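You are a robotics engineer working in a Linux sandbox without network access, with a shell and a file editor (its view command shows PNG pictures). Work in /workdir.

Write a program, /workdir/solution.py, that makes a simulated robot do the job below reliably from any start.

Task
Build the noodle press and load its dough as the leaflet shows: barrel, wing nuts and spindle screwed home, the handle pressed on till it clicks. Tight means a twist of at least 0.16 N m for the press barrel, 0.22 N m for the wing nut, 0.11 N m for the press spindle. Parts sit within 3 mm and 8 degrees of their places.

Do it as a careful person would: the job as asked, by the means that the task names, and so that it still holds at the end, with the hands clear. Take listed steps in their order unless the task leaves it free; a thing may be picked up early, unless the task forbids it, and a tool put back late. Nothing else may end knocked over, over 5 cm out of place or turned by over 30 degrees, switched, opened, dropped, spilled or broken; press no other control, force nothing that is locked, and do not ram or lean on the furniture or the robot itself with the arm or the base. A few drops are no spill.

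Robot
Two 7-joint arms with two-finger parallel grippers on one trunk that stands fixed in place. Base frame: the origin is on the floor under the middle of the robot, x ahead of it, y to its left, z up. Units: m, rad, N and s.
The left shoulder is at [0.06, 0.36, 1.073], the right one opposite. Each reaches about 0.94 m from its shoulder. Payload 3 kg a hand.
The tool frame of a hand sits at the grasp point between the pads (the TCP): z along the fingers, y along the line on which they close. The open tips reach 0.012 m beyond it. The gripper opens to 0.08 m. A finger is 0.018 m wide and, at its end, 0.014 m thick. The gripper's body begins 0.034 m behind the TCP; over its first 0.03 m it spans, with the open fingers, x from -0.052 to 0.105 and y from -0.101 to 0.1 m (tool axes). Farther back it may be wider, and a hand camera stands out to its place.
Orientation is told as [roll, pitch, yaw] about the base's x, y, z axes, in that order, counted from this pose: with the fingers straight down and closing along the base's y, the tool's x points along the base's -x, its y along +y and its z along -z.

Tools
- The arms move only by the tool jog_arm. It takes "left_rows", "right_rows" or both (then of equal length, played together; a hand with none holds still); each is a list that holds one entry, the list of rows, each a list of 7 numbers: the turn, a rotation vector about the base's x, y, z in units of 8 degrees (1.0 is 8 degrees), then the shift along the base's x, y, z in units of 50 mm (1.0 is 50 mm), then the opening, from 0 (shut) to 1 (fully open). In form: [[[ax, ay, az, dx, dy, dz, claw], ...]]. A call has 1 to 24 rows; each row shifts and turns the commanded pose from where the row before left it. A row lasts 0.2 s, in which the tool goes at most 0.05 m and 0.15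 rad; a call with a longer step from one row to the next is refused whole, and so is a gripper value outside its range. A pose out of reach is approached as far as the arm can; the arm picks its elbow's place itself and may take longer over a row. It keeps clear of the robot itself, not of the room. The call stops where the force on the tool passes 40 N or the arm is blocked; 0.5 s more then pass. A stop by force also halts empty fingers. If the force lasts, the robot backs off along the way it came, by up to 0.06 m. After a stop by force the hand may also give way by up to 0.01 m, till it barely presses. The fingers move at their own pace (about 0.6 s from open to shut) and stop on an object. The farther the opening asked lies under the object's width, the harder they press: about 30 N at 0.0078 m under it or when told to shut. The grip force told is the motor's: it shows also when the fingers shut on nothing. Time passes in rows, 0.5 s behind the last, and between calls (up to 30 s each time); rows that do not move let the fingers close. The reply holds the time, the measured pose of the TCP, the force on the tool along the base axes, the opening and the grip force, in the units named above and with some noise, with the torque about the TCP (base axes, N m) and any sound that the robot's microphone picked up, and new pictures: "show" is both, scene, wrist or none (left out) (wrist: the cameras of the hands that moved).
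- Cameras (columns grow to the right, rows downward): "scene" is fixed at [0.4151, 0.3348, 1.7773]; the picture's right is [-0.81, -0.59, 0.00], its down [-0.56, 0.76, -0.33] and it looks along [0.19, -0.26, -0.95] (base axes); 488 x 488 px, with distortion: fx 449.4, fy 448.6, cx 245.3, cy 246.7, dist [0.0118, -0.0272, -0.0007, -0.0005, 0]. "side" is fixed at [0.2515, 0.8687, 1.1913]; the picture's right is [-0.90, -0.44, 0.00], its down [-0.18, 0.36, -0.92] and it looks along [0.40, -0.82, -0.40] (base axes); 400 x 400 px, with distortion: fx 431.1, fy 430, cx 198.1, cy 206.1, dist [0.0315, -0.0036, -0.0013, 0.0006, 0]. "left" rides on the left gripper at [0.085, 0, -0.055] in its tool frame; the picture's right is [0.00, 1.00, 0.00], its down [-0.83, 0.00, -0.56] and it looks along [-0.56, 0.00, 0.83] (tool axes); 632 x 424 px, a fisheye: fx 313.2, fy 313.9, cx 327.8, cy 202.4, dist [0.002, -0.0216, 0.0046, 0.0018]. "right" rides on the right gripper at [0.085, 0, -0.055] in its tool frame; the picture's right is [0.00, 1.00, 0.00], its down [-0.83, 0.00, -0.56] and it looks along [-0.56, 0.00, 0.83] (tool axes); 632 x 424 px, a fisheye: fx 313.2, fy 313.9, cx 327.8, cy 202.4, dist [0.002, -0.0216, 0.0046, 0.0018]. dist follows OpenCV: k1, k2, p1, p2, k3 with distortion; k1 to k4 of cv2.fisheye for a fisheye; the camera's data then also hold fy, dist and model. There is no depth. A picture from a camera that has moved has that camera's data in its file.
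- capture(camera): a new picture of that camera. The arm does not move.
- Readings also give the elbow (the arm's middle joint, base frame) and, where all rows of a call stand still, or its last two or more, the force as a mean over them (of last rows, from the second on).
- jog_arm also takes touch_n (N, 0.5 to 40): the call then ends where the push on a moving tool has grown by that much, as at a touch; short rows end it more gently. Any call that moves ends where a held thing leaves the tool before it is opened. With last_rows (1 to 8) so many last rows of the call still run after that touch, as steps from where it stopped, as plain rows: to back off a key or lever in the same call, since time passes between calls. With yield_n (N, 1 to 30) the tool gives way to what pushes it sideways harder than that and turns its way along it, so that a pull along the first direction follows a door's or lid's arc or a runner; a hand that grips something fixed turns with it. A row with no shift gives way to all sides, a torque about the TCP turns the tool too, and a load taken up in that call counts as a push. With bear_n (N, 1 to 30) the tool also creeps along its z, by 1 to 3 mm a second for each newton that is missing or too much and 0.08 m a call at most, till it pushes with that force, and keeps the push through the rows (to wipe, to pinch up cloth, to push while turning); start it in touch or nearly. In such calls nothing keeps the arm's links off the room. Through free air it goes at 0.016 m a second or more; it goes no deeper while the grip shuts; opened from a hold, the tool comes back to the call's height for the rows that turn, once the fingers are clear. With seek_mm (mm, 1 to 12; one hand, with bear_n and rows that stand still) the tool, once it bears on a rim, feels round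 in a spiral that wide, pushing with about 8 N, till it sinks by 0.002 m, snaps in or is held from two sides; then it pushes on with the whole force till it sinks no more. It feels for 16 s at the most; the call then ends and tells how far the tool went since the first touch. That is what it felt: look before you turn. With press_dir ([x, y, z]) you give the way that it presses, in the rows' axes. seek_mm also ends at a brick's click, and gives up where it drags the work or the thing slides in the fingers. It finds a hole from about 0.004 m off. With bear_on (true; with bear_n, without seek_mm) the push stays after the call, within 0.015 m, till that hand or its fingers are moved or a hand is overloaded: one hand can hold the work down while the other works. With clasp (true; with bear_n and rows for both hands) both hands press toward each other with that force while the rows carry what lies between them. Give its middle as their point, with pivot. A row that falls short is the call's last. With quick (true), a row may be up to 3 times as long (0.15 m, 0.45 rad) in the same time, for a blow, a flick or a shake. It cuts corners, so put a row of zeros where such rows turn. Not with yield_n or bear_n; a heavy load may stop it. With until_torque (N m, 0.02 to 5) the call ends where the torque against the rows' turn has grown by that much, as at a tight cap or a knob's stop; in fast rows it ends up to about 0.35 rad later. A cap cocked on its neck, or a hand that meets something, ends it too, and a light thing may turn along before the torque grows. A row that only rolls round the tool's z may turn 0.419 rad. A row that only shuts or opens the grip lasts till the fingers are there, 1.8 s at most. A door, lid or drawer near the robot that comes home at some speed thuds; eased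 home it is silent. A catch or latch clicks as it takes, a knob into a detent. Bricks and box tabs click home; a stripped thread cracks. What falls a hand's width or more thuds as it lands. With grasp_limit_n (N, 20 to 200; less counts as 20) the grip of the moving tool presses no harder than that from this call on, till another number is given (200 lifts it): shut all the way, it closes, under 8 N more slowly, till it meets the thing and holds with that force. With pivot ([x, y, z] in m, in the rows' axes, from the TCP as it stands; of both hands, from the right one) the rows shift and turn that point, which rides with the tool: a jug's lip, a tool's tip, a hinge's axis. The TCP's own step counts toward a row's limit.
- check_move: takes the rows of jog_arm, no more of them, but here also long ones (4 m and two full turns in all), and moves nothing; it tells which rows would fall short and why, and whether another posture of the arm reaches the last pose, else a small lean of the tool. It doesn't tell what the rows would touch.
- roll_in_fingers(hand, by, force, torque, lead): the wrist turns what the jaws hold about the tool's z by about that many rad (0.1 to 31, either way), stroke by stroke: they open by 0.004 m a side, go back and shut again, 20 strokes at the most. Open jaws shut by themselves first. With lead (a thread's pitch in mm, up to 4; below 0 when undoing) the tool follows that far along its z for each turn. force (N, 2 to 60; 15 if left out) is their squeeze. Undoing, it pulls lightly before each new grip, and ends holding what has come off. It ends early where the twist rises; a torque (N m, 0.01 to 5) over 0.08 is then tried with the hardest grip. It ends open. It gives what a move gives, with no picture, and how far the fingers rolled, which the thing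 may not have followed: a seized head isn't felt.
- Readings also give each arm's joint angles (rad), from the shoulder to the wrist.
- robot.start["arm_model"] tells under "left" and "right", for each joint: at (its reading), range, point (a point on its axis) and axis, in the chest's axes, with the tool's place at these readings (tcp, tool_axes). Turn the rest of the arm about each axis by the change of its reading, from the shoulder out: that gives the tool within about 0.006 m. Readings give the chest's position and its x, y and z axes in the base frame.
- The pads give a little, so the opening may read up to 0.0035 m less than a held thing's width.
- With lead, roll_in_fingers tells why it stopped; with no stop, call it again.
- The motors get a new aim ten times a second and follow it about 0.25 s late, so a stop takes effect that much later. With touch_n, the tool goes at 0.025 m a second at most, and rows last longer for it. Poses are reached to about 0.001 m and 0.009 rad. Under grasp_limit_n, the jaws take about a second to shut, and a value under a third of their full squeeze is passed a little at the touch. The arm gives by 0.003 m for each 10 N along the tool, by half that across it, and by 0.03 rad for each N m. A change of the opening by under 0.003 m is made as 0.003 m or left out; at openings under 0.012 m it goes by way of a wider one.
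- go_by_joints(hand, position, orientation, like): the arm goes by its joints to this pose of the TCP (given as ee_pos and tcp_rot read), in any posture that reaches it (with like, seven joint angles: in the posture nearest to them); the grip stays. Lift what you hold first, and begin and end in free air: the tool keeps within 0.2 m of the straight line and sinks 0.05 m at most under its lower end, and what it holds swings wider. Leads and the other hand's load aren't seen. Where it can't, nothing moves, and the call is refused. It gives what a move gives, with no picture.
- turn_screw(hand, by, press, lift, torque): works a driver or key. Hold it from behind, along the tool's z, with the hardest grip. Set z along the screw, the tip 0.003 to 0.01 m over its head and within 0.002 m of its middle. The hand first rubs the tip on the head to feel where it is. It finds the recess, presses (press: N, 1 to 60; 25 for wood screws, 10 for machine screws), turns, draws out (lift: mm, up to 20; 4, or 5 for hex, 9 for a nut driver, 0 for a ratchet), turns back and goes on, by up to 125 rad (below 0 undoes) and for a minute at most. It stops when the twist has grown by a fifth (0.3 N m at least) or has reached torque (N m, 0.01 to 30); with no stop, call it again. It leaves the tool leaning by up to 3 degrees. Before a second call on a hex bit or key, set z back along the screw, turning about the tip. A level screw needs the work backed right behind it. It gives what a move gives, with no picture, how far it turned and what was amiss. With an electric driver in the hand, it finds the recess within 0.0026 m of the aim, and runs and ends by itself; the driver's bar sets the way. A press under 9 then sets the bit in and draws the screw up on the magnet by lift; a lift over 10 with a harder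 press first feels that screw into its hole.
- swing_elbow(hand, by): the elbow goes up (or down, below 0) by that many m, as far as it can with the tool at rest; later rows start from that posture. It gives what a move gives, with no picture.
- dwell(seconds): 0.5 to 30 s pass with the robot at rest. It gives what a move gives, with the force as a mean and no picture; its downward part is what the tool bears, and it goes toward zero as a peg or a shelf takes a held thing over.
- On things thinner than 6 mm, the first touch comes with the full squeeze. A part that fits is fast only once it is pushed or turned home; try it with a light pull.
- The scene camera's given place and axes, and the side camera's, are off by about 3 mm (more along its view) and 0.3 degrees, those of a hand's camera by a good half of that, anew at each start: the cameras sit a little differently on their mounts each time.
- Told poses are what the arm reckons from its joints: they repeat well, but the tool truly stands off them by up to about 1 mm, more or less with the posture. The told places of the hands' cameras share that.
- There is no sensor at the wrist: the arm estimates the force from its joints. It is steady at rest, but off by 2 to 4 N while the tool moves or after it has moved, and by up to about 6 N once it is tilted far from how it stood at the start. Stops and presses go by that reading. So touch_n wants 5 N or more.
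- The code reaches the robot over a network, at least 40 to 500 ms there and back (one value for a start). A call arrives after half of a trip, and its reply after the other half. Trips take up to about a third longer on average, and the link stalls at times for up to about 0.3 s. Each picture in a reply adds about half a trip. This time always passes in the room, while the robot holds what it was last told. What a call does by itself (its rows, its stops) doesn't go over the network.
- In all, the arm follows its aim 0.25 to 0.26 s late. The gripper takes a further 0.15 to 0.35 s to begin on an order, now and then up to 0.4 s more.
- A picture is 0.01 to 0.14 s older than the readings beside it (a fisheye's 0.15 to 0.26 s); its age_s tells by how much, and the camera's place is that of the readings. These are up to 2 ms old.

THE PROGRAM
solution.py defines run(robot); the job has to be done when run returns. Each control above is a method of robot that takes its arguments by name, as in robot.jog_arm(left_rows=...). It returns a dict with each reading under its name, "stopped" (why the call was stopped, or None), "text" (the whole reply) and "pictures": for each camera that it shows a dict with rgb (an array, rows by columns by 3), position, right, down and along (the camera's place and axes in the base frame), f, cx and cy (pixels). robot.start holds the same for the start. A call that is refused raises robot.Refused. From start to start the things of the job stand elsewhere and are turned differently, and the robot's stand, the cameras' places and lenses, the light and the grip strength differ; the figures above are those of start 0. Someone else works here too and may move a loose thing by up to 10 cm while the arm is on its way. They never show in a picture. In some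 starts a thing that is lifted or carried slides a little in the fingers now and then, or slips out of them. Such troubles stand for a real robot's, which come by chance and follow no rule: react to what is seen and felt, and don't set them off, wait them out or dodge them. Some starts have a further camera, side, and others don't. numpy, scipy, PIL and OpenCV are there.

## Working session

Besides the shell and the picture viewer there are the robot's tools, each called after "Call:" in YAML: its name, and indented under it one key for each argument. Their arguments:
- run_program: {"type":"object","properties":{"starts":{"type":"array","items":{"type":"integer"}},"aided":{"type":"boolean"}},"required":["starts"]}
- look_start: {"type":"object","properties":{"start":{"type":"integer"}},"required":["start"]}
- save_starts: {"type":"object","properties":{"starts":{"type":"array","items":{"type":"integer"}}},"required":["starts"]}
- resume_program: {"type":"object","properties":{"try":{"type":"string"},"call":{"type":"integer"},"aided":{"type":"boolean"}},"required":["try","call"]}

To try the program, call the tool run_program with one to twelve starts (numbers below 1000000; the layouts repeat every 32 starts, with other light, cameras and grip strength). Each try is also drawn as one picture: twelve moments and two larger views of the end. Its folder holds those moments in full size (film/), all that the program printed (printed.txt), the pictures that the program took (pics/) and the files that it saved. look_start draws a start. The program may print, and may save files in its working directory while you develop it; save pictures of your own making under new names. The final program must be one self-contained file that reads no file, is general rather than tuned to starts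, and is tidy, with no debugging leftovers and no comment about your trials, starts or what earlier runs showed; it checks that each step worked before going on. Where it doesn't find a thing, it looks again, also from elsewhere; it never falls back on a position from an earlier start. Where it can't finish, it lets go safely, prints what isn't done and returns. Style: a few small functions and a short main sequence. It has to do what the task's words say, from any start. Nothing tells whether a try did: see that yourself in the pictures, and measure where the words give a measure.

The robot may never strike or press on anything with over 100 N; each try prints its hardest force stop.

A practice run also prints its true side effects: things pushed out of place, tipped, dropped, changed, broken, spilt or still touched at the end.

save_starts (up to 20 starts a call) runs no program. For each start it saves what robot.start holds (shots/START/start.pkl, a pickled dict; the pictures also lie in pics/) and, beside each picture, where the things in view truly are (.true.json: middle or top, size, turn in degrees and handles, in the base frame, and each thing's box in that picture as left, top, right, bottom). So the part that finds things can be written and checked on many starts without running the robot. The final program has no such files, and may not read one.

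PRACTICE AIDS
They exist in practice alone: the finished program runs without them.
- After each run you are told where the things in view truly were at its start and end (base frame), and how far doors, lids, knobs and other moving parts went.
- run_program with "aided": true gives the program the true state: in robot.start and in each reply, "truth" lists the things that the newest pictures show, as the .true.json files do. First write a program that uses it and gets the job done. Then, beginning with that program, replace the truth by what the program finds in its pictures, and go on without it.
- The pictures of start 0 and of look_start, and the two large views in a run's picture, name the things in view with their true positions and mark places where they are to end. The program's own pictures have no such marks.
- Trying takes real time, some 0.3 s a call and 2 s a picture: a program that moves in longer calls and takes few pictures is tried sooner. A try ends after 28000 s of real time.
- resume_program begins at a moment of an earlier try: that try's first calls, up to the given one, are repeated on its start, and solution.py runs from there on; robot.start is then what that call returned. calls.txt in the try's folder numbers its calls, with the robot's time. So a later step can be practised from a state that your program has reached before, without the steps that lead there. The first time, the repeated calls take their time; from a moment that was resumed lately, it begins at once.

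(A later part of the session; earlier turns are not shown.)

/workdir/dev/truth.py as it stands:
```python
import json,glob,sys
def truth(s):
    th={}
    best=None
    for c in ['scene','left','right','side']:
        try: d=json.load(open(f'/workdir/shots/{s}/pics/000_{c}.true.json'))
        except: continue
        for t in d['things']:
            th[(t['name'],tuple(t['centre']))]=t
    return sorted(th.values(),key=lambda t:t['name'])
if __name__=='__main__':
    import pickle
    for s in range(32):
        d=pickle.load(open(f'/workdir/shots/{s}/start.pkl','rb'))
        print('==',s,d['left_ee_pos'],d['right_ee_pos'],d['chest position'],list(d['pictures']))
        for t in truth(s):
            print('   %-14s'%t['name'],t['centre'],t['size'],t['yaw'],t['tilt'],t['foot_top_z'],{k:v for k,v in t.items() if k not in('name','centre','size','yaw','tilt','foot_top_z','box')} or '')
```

View /workdir/view/t.png

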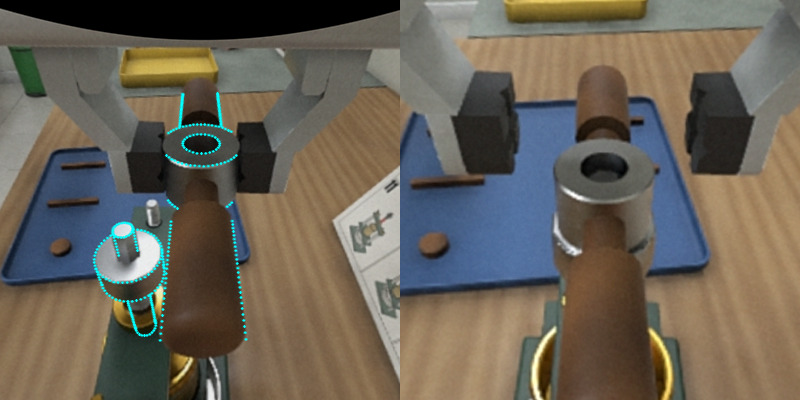

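```bash
cd /workdir
python3 - <<'EOF'
import sys; sys.path.insert(0,'/workdir/dev')
from truth import truth
import numpy as np, cv2
SH={'L':np.array([.06,.36]),'R':np.array([.06,-.36])}
def d(a,xy,z): return np.hypot(np.hypot(*(np.array(xy)-SH[a]))-.088,z+.207-1.073)
ims=[]
for s in range(32):
    T=truth(s); g=lambda n:[t for t in T if t['name']==n]
    st=g('press stand')[0]; c=np.array(st['centre'][:2]); y=np.radians(st['yaw']); u=np.array([np.cos(y),np.sin(y)])*.06
    o='%2d st(%.3f,%.3f,%4d) L%.3f R%.3f Rp%.3f own %.3f %.3f|'%(s,*c,st['yaw'],d('L',c,.95),d('R',c,.99),max(d('R',c+u,1.01),d('R',c-u,1.01)),d('L',c-u,.92),d('R',c+u,.92))
    for n,a,h in (('barrel cradle','L',.011),('press bridge','L',.014),('noodle bowl','L',.01),('press barrel','L',.027),('spacer tube','R',.043),('press handle','R',.006)):
        o+=' %s %s'%(n.split()[1][:4],','.join('%.3f'%d(a,t['centre'][:2],t['centre'][2]+h)+('/%d'%t['tilt'] if t['tilt'] else '') for t in g(n)[-2:]))
    print(o)
    im=np.full((300,400,3),255,np.uint8); f=lambda p:(200-p[...,1:2]*330,340-p[...,0:1]*330)
    for t in T:
        if t['name'] in ('leaflet',) or t['centre'][2]>.9: continue
        a=np.radians(t['yaw']); R=np.array([[np.cos(a),-np.sin(a)],[np.sin(a),np.cos(a)]])
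        P=np.array([[1,1],[1,-1],[-1,-1],[-1,1]])*np.array(t['size'][:2])/2@R.T+t['centre'][:2]
        col={'press stand':(0,0,0),'barrel cradle':(0,150,0),'press bridge':(200,0,200),'red tray':(0,0,255),'blue tray':(255,0,0)}.get(t['name'],(150,150,150))
        cv2.polylines(im,[np.hstack(f(P)).astype(np.int32)],True,col,1,cv2.LINE_AA)
    for k in 'LR': cv2.circle(im,(int(200-SH[k][1]*330),int(340-.06*330)),int(.76*330),(0,200,255),1)
    cv2.putText(im,str(s),(5,20),0,.7,(0,0,0),2); ims.append(im[:250])
cv2.imwrite('view/t.png',np.vstack([np.hstack(ims[i:i+4]) for i in range(0,32,4)]))
EOF
```

```text
 0 st(0.747,0.067, -88) L0.664 R0.731 Rp0.766 own 0.638 0.695| crad 0.479/7 brid 0.431/14 bowl 0.591 barr 0.574 tube 0.689,0.673 hand 0.663
 1 st(0.662,0.059, -66) L0.591 R0.657 Rp0.675 own 0.543 0.639| crad 0.375/8 brid 0.576 bowl 0.465 barr 0.466 tube 0.595,0.577 hand 0.566
 2 st(0.778,-0.028, -82) L0.733 R0.714 Rp0.737 own 0.696 0.690| crad 0.511 brid 0.783/30 bowl 0.642 barr 0.667 tube 0.712,0.704 hand 0.705
 3 st(0.721,0.039, -86) L0.652 R0.695 Rp0.728 own 0.621 0.661| crad 0.382 brid 0.467/13 bowl 0.520 barr 0.530 tube 0.627,0.613 hand 0.609
 4 st(0.798,-0.041, -88) L0.757 R0.727 Rp0.754 own 0.725 0.698| crad 0.548/7 brid 0.760 bowl 0.621 barr 0.634 tube 0.712,0.704 hand 0.705
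 5 st(0.526,0.063, -95) L0.472 R0.555 Rp0.604 own 0.443 0.502| crad 0.271 brid 0.375 bowl 0.372 barr 0.366 tube 0.504,0.483 hand 0.470
 6 st(0.662,-0.015, -75) L0.627 R0.618 Rp0.640 own 0.581 0.595| crad 0.352 brid 0.556 bowl 0.469 barr 0.482 tube 0.565,0.555 hand 0.557
 7 st(0.559,0.067, -75) L0.498 R0.582 Rp0.614 own 0.453 0.548| crad 0.349 brid 0.560/7 bowl 0.398 barr 0.388 tube 0.506,0.488 hand 0.479
 8 st(0.698,0.077, -95) L0.616 R0.696 Rp0.739 own 0.595 0.651| crad 0.452 brid 0.638 bowl 0.555 barr 0.549 tube 0.636,0.621 hand 0.614
 9 st(0.760,0.075,-115) L0.673 R0.747 Rp0.800 own 0.675 0.689| crad 0.461 brid 0.754 bowl 0.584 barr 0.570 tube 0.689,0.673 hand 0.663
10 st(0.669,0.055, -98) L0.599 R0.661 Rp0.705 own 0.579 0.612| crad 0.414 brid 0.640 bowl 0.537 barr 0.520 tube 0.642,0.625 hand 0.614
11 st(0.774,0.049,-104) L0.696 R0.745 Rp0.791 own 0.685 0.697| crad 0.473 brid 0.688 bowl 0.576 barr 0.571 tube 0.686,0.669 hand 0.657
12 st(0.616,0.070,-107) L0.546 R0.627 Rp0.680 own 0.534 0.569| crad 0.374 brid 0.614 bowl 0.506 barr 0.497 tube 0.595,0.577 hand 0.566
13 st(0.660,0.071, -73) L0.584 R0.662 Rp0.687 own 0.542 0.636| crad 0.447 brid 0.664 bowl 0.535 barr 0.501 tube 0.642,0.625 hand 0.614
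14 st(0.682,0.077, -94) L0.601 R0.684 Rp0.726 own 0.579 0.638| crad 0.366 brid 0.607 bowl 0.493 barr 0.474 tube 0.595,0.577 hand 0.566
15 st(0.611,0.080, -96) L0.537 R0.629 Rp0.676 own 0.514 0.579| crad 0.376/10 brid 0.591 bowl 0.485 barr 0.495 tube 0.597,0.576 hand 0.558
16 st(0.691,0.085, -78) L0.606 R0.695 Rp0.724 own 0.570 0.665| crad 0.446/9 brid 0.654 bowl 0.547 barr 0.524 tube 0.642,0.625 hand 0.614
17 st(0.784,0.067, -88) L0.698 R0.763 Rp0.796 own 0.673 0.728| crad 0.481 brid 0.504 bowl 0.584 barr 0.580 tube 0.683,0.666 hand 0.656
18 st(0.741,0.051, -71) L0.665 R0.718 Rp0.736 own 0.622 0.699| crad 0.465 brid 0.729/9 bowl 0.586 barr 0.563 tube 0.690,0.673 hand 0.662
19 st(0.684,0.060, -97) L0.610 R0.676 Rp0.719 own 0.590 0.629| crad 0.474 brid 0.616/20 bowl 0.472 barr 0.473 tube 0.595,0.577 hand 0.566
20 st(0.681,0.074, -98) L0.602 R0.681 Rp0.726 own 0.583 0.632| crad 0.444 brid 0.681/15 bowl 0.547 barr 0.545 tube 0.642,0.625 hand 0.614
21 st(0.526,0.055, -80) L0.476 R0.550 Rp0.587 own 0.433 0.510| crad 0.281 brid 0.357/31 bowl 0.409 barr 0.376 tube 0.504,0.483 hand 0.470
22 st(0.667,0.061, -81) L0.595 R0.662 Rp0.694 own 0.559 0.629| crad 0.406 brid 0.639/7 bowl 0.484 barr 0.479 tube 0.600,0.581 hand 0.570
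23 st(0.580,0.080,-106) L0.510 R0.606 Rp0.660 own 0.496 0.547| crad 0.379 brid 0.487 bowl 0.404 barr 0.402 tube 0.504,0.483 hand 0.470
24 st(0.768,0.073, -99) L0.681 R0.752 Rp0.795 own 0.667 0.706| crad 0.424 brid 0.724/9 bowl 0.578 barr 0.569 tube 0.689,0.673 hand 0.663
25 st(0.774,0.078, -81) L0.685 R0.760 Rp0.788 own 0.653 0.731| crad 0.441 brid 0.708/9 bowl 0.573 barr 0.576 tube 0.689,0.673 hand 0.663
26 st(0.651,0.060,-110) L0.581 R0.649 Rp0.702 own 0.573 0.591| crad 0.397 brid 0.642/29 bowl 0.502 barr 0.488 tube 0.595,0.577 hand 0.566
27 st(0.675,0.051, -88) L0.606 R0.663 Rp0.700 own 0.576 0.624| crad 0.328/14 brid 0.610 bowl 0.494 barr 0.475 tube 0.595,0.577 hand 0.566
28 st(0.669,0.037, -92) L0.607 R0.651 Rp0.690 own 0.580 0.609| crad 0.429 brid 0.366 bowl 0.500 barr 0.501 tube 0.595,0.577 hand 0.566
29 st(0.633,0.069, -70) L0.561 R0.640 Rp0.663 own 0.515 0.615| crad 0.365 brid 0.598/25 bowl 0.462 barr 0.473 tube 0.595,0.577 hand 0.566
30 st(0.725,-0.011, -95) L0.679 R0.675 Rp0.712 own 0.653 0.635| crad 0.501 brid 0.777 bowl 0.599 barr 0.613 tube 0.674,0.660 hand 0.652
31 st(0.570,0.053, -81) L0.514 R0.582 Rp0.617 own 0.474 0.543| crad 0.280 brid 0.484 bowl 0.387 barr 0.374 tube 0.504,0.483 hand 0.470
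```

View /workdir/view/t.png

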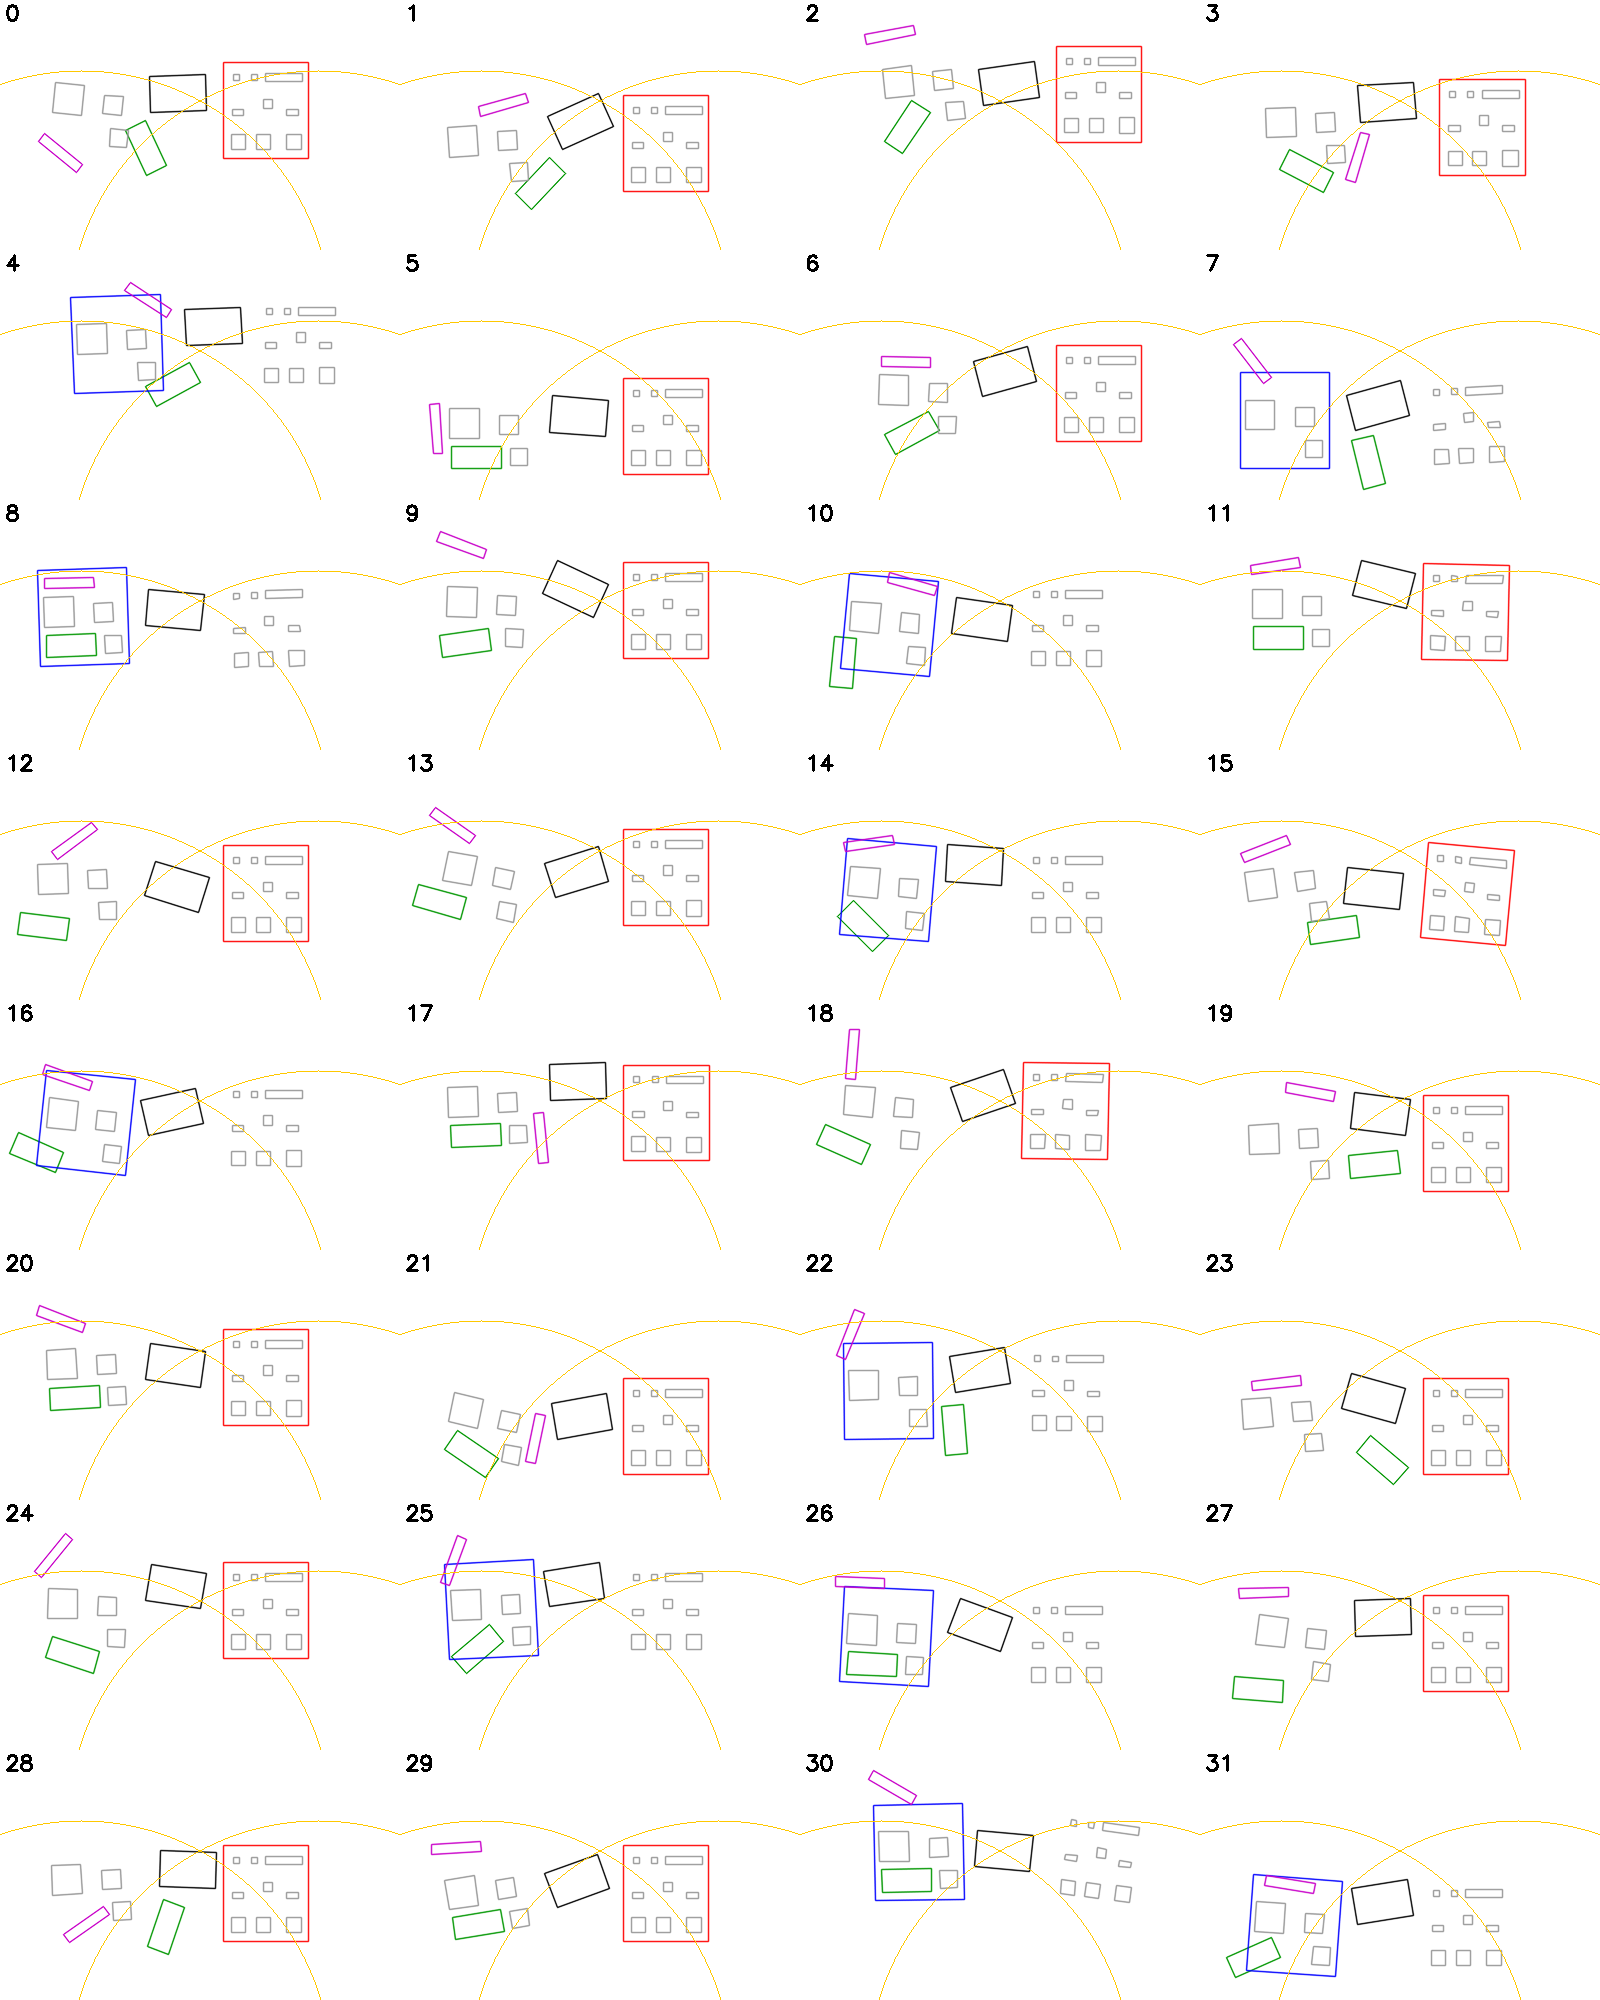

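```bash
cd /workdir && ls dev runs | head -80
```

```text
dev:
__pycache__
closeups.py
core.py
exp.py
geo.py
lab.py
m1.py
m2.py
m3.py
measure.py
parts.py
state.pkl
state008.pkl
state010.pkl
state014.pkl
state021.pkl
summ.py
truth.py
vis.py

runs:
003_start5
004_start5
005_start5
006_start4
006_start5
007_start5
008_start5
009_start5
010_start5
011_start5
012_start5
013_start5
014_start5
015_start5
016_start5
017_start5
018_start5
019_start5
020_start5
021_start5
022_start5
023_start5
```

```bash
cd /workdir && cat dev/core.py
```

```text
import numpy as np, cv2
from collections import namedtuple
from scipy.spatial.transform import Rotation

inv=np.linalg.inv
norm=np.linalg.norm
deg=np.pi/180
TABLE=0.74
DOWN=np.diag([-1.,1,-1])

def turn(w): return Rotation.from_rotvec(w).as_matrix()
def pose(p=(0,0,0),R=np.eye(3)):
    T=np.eye(4); T[:3,:3],T[:3,3]=R,p
    return T
def nudge(v): return pose(v[:3],turn(v[3:]))
def upright(x,y,z,yaw=0): return nudge([x,y,z,0,0,yaw])
def apply(T,P): return np.asarray(P)@T[:3,:3].T+T[:3,3]
def unit(v): return v/np.maximum(norm(v,axis=-1,keepdims=True),1e-12)
def heading(T): return np.arctan2(T[1,0],T[0,0])
def wrap(a): return (a+np.pi)%(2*np.pi)-np.pi
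def tool(p,yaw=0,pitch=0,roll=0): return pose(p,Rotation.from_euler('xyz',[roll,pitch,yaw]).as_matrix()@DOWN)
def angles(T): return Rotation.from_matrix(T[:3,:3]@DOWN).as_euler('xyz')
def raised(T,dz): return pose((0,0,dz))@T

def line(a,b,step):
    a,b=np.array(a,float),np.array(b,float); n=max(1,int(norm(b-a)/step))
    return np.c_[a+(b-a)*((np.arange(n)+.5)/n)[:,None],np.tile(unit(b-a),(n,1))]
def slab(p,d,lo,hi):
    d=np.where(abs(d)<1e-9,1e-9,d); a,b=(lo-p)/d,(hi-p)/d
    return np.minimum(a,b),np.maximum(a,b)
def chord(p,d,r):
    a=np.maximum((d*d).sum(1),1e-12); mid=-(p*d).sum(1)/a
    half=mid*mid-((p*p).sum(1)-r*r)/a
    half=np.sign(half)*np.sqrt(abs(half))
    return mid-half,mid+half
class Round(namedtuple('Round','r z0 z1 bore x edges',defaults=(0,0,'tisb'))):
    def blocks(s,P,D,m):
        q=P[:,:2]-[s.x,0]
        (a,b),(c,d)=chord(q,D[:,:2],s.r+m),slab(P[:,2],D[:,2],s.z0-m,s.z1+m)
        t0,t1=np.maximum(np.maximum(a,c),0),np.minimum(np.minimum(b,d),1)
        hit=(t0<t1)&(s.z1>s.z0)
        if s.bore:
            a,b=chord(q,D[:,:2],s.bore-m); hit&=(t0<a)|(t1>b)
        return hit
    def distance(s,P):
        return np.hypot(np.maximum(np.hypot(P[:,0]-s.x,P[:,1])-s.r,0),P[:,2]-np.clip(P[:,2],s.z0,s.z1))
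    def outline(s,eye,step):
        out=[]
        for key,r,z in (('t',s.r,s.z1),('i',s.bore,s.z1),('b',s.r,s.z0)):
            if key in s.edges and r:
                a=np.linspace(0,2*np.pi,max(24,int(2*np.pi*r/step)),endpoint=False); c,n=np.cos(a),np.sin(a)
                out.append(np.c_[s.x+r*c,r*n,z+0*a,-n,c,0*a])
        d=np.hypot(eye[0]-s.x,eye[1])
        if 's' in s.edges and d>s.r*1.2:
            for sg in (-1,1):
                a=np.arctan2(eye[1],eye[0]-s.x)+sg*np.arccos(s.r/d); xy=[s.x+s.r*np.cos(a),s.r*np.sin(a)]
                out.append(line([*xy,s.z0],[*xy,s.z1],step))
        return out
class Block(namedtuple('Block','hx hy z0 z1 x y edges',defaults=(0,0,'tsb'))):
    def corners(s): return np.array([[s.x-s.hx,s.y-s.hy,s.z0],[s.x+s.hx,s.y+s.hy,s.z1]])
    def blocks(s,P,D,m):
        lo,hi=s.corners(); a,b=slab(P,D,lo-m,hi+m)
        return (np.maximum(a.max(1),0)<np.minimum(b.min(1),1))&(s.z1>s.z0)
    def distance(s,P): return norm(P-np.clip(P,*s.corners()),axis=1)
    def outline(s,eye,step):
        c=[(s.x+a*s.hx,s.y+b*s.hy) for a,b in ((1,1),(-1,1),(-1,-1),(1,-1))]; out=[]
        for a,b in zip(c,c[1:]+c[:1]):
            for key,p,q in (('t',(*a,s.z1),(*b,s.z1)),('b',(*a,s.z0),(*b,s.z0)),('s',(*a,s.z0),(*a,s.z1))):
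                if key in s.edges: out.append(line(p,q,step))
        return out
class Rod(namedtuple('Rod','r x0 x1 z')):
    SWAP=np.array([[0,0,-1.],[0,1,0],[1,0,0]])
    def stood(s): return Round(s.r,s.x0,s.x1,0,-s.z,'s')
    def blocks(s,P,D,m): return s.stood().blocks(P@s.SWAP.T,D@s.SWAP.T,m)
    def distance(s,P): return s.stood().distance(P@s.SWAP.T)
    def outline(s,eye,step): return [np.c_[e[:,:3]@s.SWAP,e[:,3:]@s.SWAP] for e in s.stood().outline(s.SWAP@eye,step)]

def pair(make,x=.06): return [make(-x),make(x)]
SHAPES={
 'stand':[Block(.0845,.0545,0,.0098,edges='tb'),Round(.0393,.0108,.0108,edges='t'),*pair(lambda x:Round(.0079,.01,.0586,0,x)),*pair(lambda x:Round(.0038,.0586,.1837,0,x,'ts'))],
 'bowl':[Round(.0446,.004,.036,.0435,edges='tsb')],
 'cradle':[Block(.075,.034,0,.007),Round(.0329,.007,.0186,.0295),*pair(lambda x:Round(.0046,.007,.007,0,x,'t')),Round(.019,.007,.007,edges='t')],
 'disc':[Round(.0261,.001,.003,edges='t')],
 'barrel':[Round(.0272,0,.043,.0245,edges='sb'),Round(.028,.043,.057,.0245,edges='s'),Round(.027,.057,.0595,.0248,edges='ti')],
 'dough':[Round(.021,.0044,.0197)],
 'piston':[Round(.0229,0,.0106),Round(.008,.0106,.029)],
 'spacer':[Round(.0089,0,.09,.006)],
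 'bridge':[Block(.075,.015,0,.0096),Round(.0127,.0096,.0177,.0078),*pair(lambda x:Round(.0046,.0096,.0096,0,x,'t'))],
 'nut':[Round(.0081,0,.0108,.0041),*pair(lambda x:Block(.0032,.0016,.008,.0196,x,edges='t'),.0142)],
 'spindle':[Round(.0054,0,.048,edges='sb'),Round(.0136,.048,.0613),Round(.0038,.0613,.0758,edges='ts')],
 'handle':[Round(.0118,0,.0177,.0055),Rod(.0078,.0245,.056,.009),Rod(.0078,-.056,-.0245,.009)],
}
def hand_shape(width):
    pads=pair(lambda y:Block(.0095,.0075,-.012,.012,0,y),width/2+.007)
    links=pair(lambda y:Block(.0105,.013,-.034,-.008,0,y),width/2+.013)
    return [*pads,*links,Block(.022,.102,-.105,-.034)]

class View:
    def __init__(s,pic,mount=np.zeros(6),hand=()):
        s.pic,s.hand=pic,list(hand)
        u,_,vt=np.linalg.svd(np.array([pic['right'],pic['down'],pic['along']]).T)
        s.told=pose(pic['position'],u@vt)
        s.image=cv2.GaussianBlur(pic['rgb'].astype(np.float32),(0,0),0.6)
        s.mount(mount)
    def mount(s,m):
        s.T=s.told@nudge(m); s.eye=s.T[:3,3]
    def project(s,P):
        c=s.pic; q=(P-s.eye)@s.T[:3,:3]; k=c['dist']
        r=np.maximum(np.hypot(q[...,0],q[...,1]),1e-12); th=np.arctan2(r,q[...,2])
        if c['model']=='fisheye':
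            d=th*np.polyval([*k[::-1],1],th*th)
        else:
            t=np.tan(np.minimum(th,0.8)); d=t*np.polyval([k[1],k[0],1],t*t)
        return q[...,:2]*(d/r)[...,None]*[c['f'],c['fy']]+[c['cx'],c['cy']]
    def sample(s,uv):
        uv=uv.astype(np.float32)
        return cv2.remap(s.image,uv[...,0],uv[...,1],cv2.INTER_CUBIC,borderMode=cv2.BORDER_REPLICATE)
    def sees(s,P,things=()):
        uv=s.project(P); h,w=s.image.shape[:2]
        ok=(uv>5).all(1)&(uv<[w-6,h-6]).all(1)&(norm(uv-[s.pic['cx'],s.pic['cy']],axis=1)<315)
        for (shape,T),m in [(t,-.0002) for t in things]+[(t,.001) for t in s.hand]:
            Q=apply(inv(T),P); D=apply(inv(T),s.eye)-Q
            for solid in shape: ok&=~solid.blocks(Q,D,m)
        return ok
    def outline(s,shape,T,others=()):
        step=max(.0012,norm(T[:3,3]-s.eye)/110)
        E=np.vstack([e for solid in shape for e in solid.outline(apply(inv(T),s.eye),step)])
        return E[s.sees(apply(T,E[:,:3]),[(shape,T),*others])]
    def edges(s,E,T,sigma):
        P=apply(T,E[:,:3]); uv=s.project(P)
        t=unit(s.project(P+E[:,3:]@T[:3,:3].T*1e-4)-uv); n=t[:,::-1]*[1,-1]
        d=np.arange(-np.ceil(2.5*sigma+1),np.ceil(2.5*sigma+1)+.01,.5)
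        across=sum(s.sample(uv[:,None]+n[:,None]*d[:,None]+t[:,None]*k) for k in (-1,0,1))/3
        g=norm(across[:,2:]-across[:,:-2],axis=2); a,b,c,d=g[:,:-2],g[:,1:-1],g[:,2:],d[2:-2]
        b=np.where((b>=c)&(b>a),b,0)
        k=np.arange(len(E)),(b/(b+10)*np.exp(-.5*(d/sigma)**2)).argmax(1)
        off=d[k[1]]+.25*(a-c)[k]/np.minimum((a-2*b+c)[k],-1e-6)*(b[k]>0)
        return uv+n*off[:,None],n,np.clip((b[k]-2.5)/12,0,1),off

def adjust(shape,views,place,slack,others=(),sigmas=(3,2,1.5,1,1,1)):
    slack=np.asarray(slack,float); x=np.zeros(len(slack)); free=np.flatnonzero(slack)
    for sigma in sigmas:
        T=place(x); seen=[(v,v.outline(shape,T,others)) for v in views]
        seen=[(v,E,*v.edges(E,T,sigma)) for v,E in seen if len(E)]
        if not seen: return x,0.
        def misses(x):
            T=place(x)
            return np.concatenate([((v.project(apply(T,E[:,:3]))-q)*n).sum(1) for v,E,q,n,_,_ in seen])
        weight,r=np.concatenate([o[4] for o in seen]),misses(x)
        J=np.array([(misses(x+1e-6*np.eye(len(x))[i])-r)/1e-6 for i in free]).T
        dx=np.zeros(len(free)); prior=1/slack[free]**2
        for _ in range(5):
            w=weight/(1+((r+J@dx)/(.5*sigma))**2)
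            dx=-np.linalg.solve(J.T@(J*w[:,None])+np.diag(prior),J.T@(w*r)+prior*x[free])
        x[free]+=dx
    place(x)
    return x,float(np.mean(np.minimum(1,2*weight)*np.exp(-.5*((r+J@dx)/.6)**2)))
def fit(shape,T,views,slack,others=(),about=None,**k):
    F=T if about is None else about
    place=lambda x:F@nudge(x)@inv(F)@T
    x,score=adjust(shape,views,place,slack,others,**k)
    return place(x),score

class Arm:
    def __init__(s,robot,name):
        s.robot,s.name=robot,name
        s.shoulder=np.array([.06,.36 if name=='left' else -.36,1.073])
        s.reply=robot.start; s.aim=s.now; s.opening=.08 if s.width>.078 else s.width; s.mount=np.zeros(6)
    def read(s,key): return np.array(s.reply[f'{s.name}_{key}'])
    @property
    def now(s): return tool(s.read('ee_pos'),*s.read('tcp_rot')[::-1])
    @property
    def width(s): return float(s.read('gripper_width'))
    def rows(s,goal,n,rest=0):
        a,b=np.r_[s.aim[:3,3],angles(s.aim)[::-1]],np.r_[goal[:3,3],angles(goal)[::-1]]
        path=[tool(v[:3],*v[3:]) for v in np.linspace(a,b,n+1)]+[goal]*rest
        return [[*map(float,Rotation.from_matrix(q[:3,:3]@p[:3,:3].T).as_rotvec()/(8*deg)),*map(float,(q-p)[:3,3]/.05),s.opening/.08] for p,q in zip(path,path[1:])]
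    def jog(s,rows,**options):
        s.reply=s.robot.jog_arm(**{s.name+'_rows':[rows]},**options)
        if s.reply['stopped']: s.aim=s.now
        return not s.reply['stopped']
    def move(s,goal,step=.04,spin=.12,rest=1,**options):
        s.aim=s.now
        n=int(max(1,np.ceil(norm((goal-s.aim)[:3,3])/step),np.ceil(norm(angles(goal)-angles(s.aim))/spin)))
        rows=s.rows(goal,n,rest); s.aim=goal
        return all(s.jog(rows[i:i+24],**options) for i in range(0,len(rows),24))
    def grip(s,opening,**options):
        s.opening=min(opening,.08); s.jog(s.rows(s.aim,1),**options)
    def look(s):
        pic=s.robot.capture(camera=s.name)['pictures'][s.name]
        return View(pic,s.mount,[(hand_shape(s.width),s.now)])
    def settle(s,goal,point=np.zeros(3),within=.0002):
        s.move(goal,step=.02,rest=2)
        for _ in range(4):
            miss=apply(goal,point)-apply(s.now,point); twist=Rotation.from_matrix(goal[:3,:3]@s.now[:3,:3].T).as_rotvec()
            if norm(miss[:2])<within and norm(twist)<.004: break
            R=turn(.7*twist)@s.now[:3,:3]
            s.move(pose(apply(s.now,point)+.8*miss-R@point,R),rest=1)
        s.aim=s.now
```

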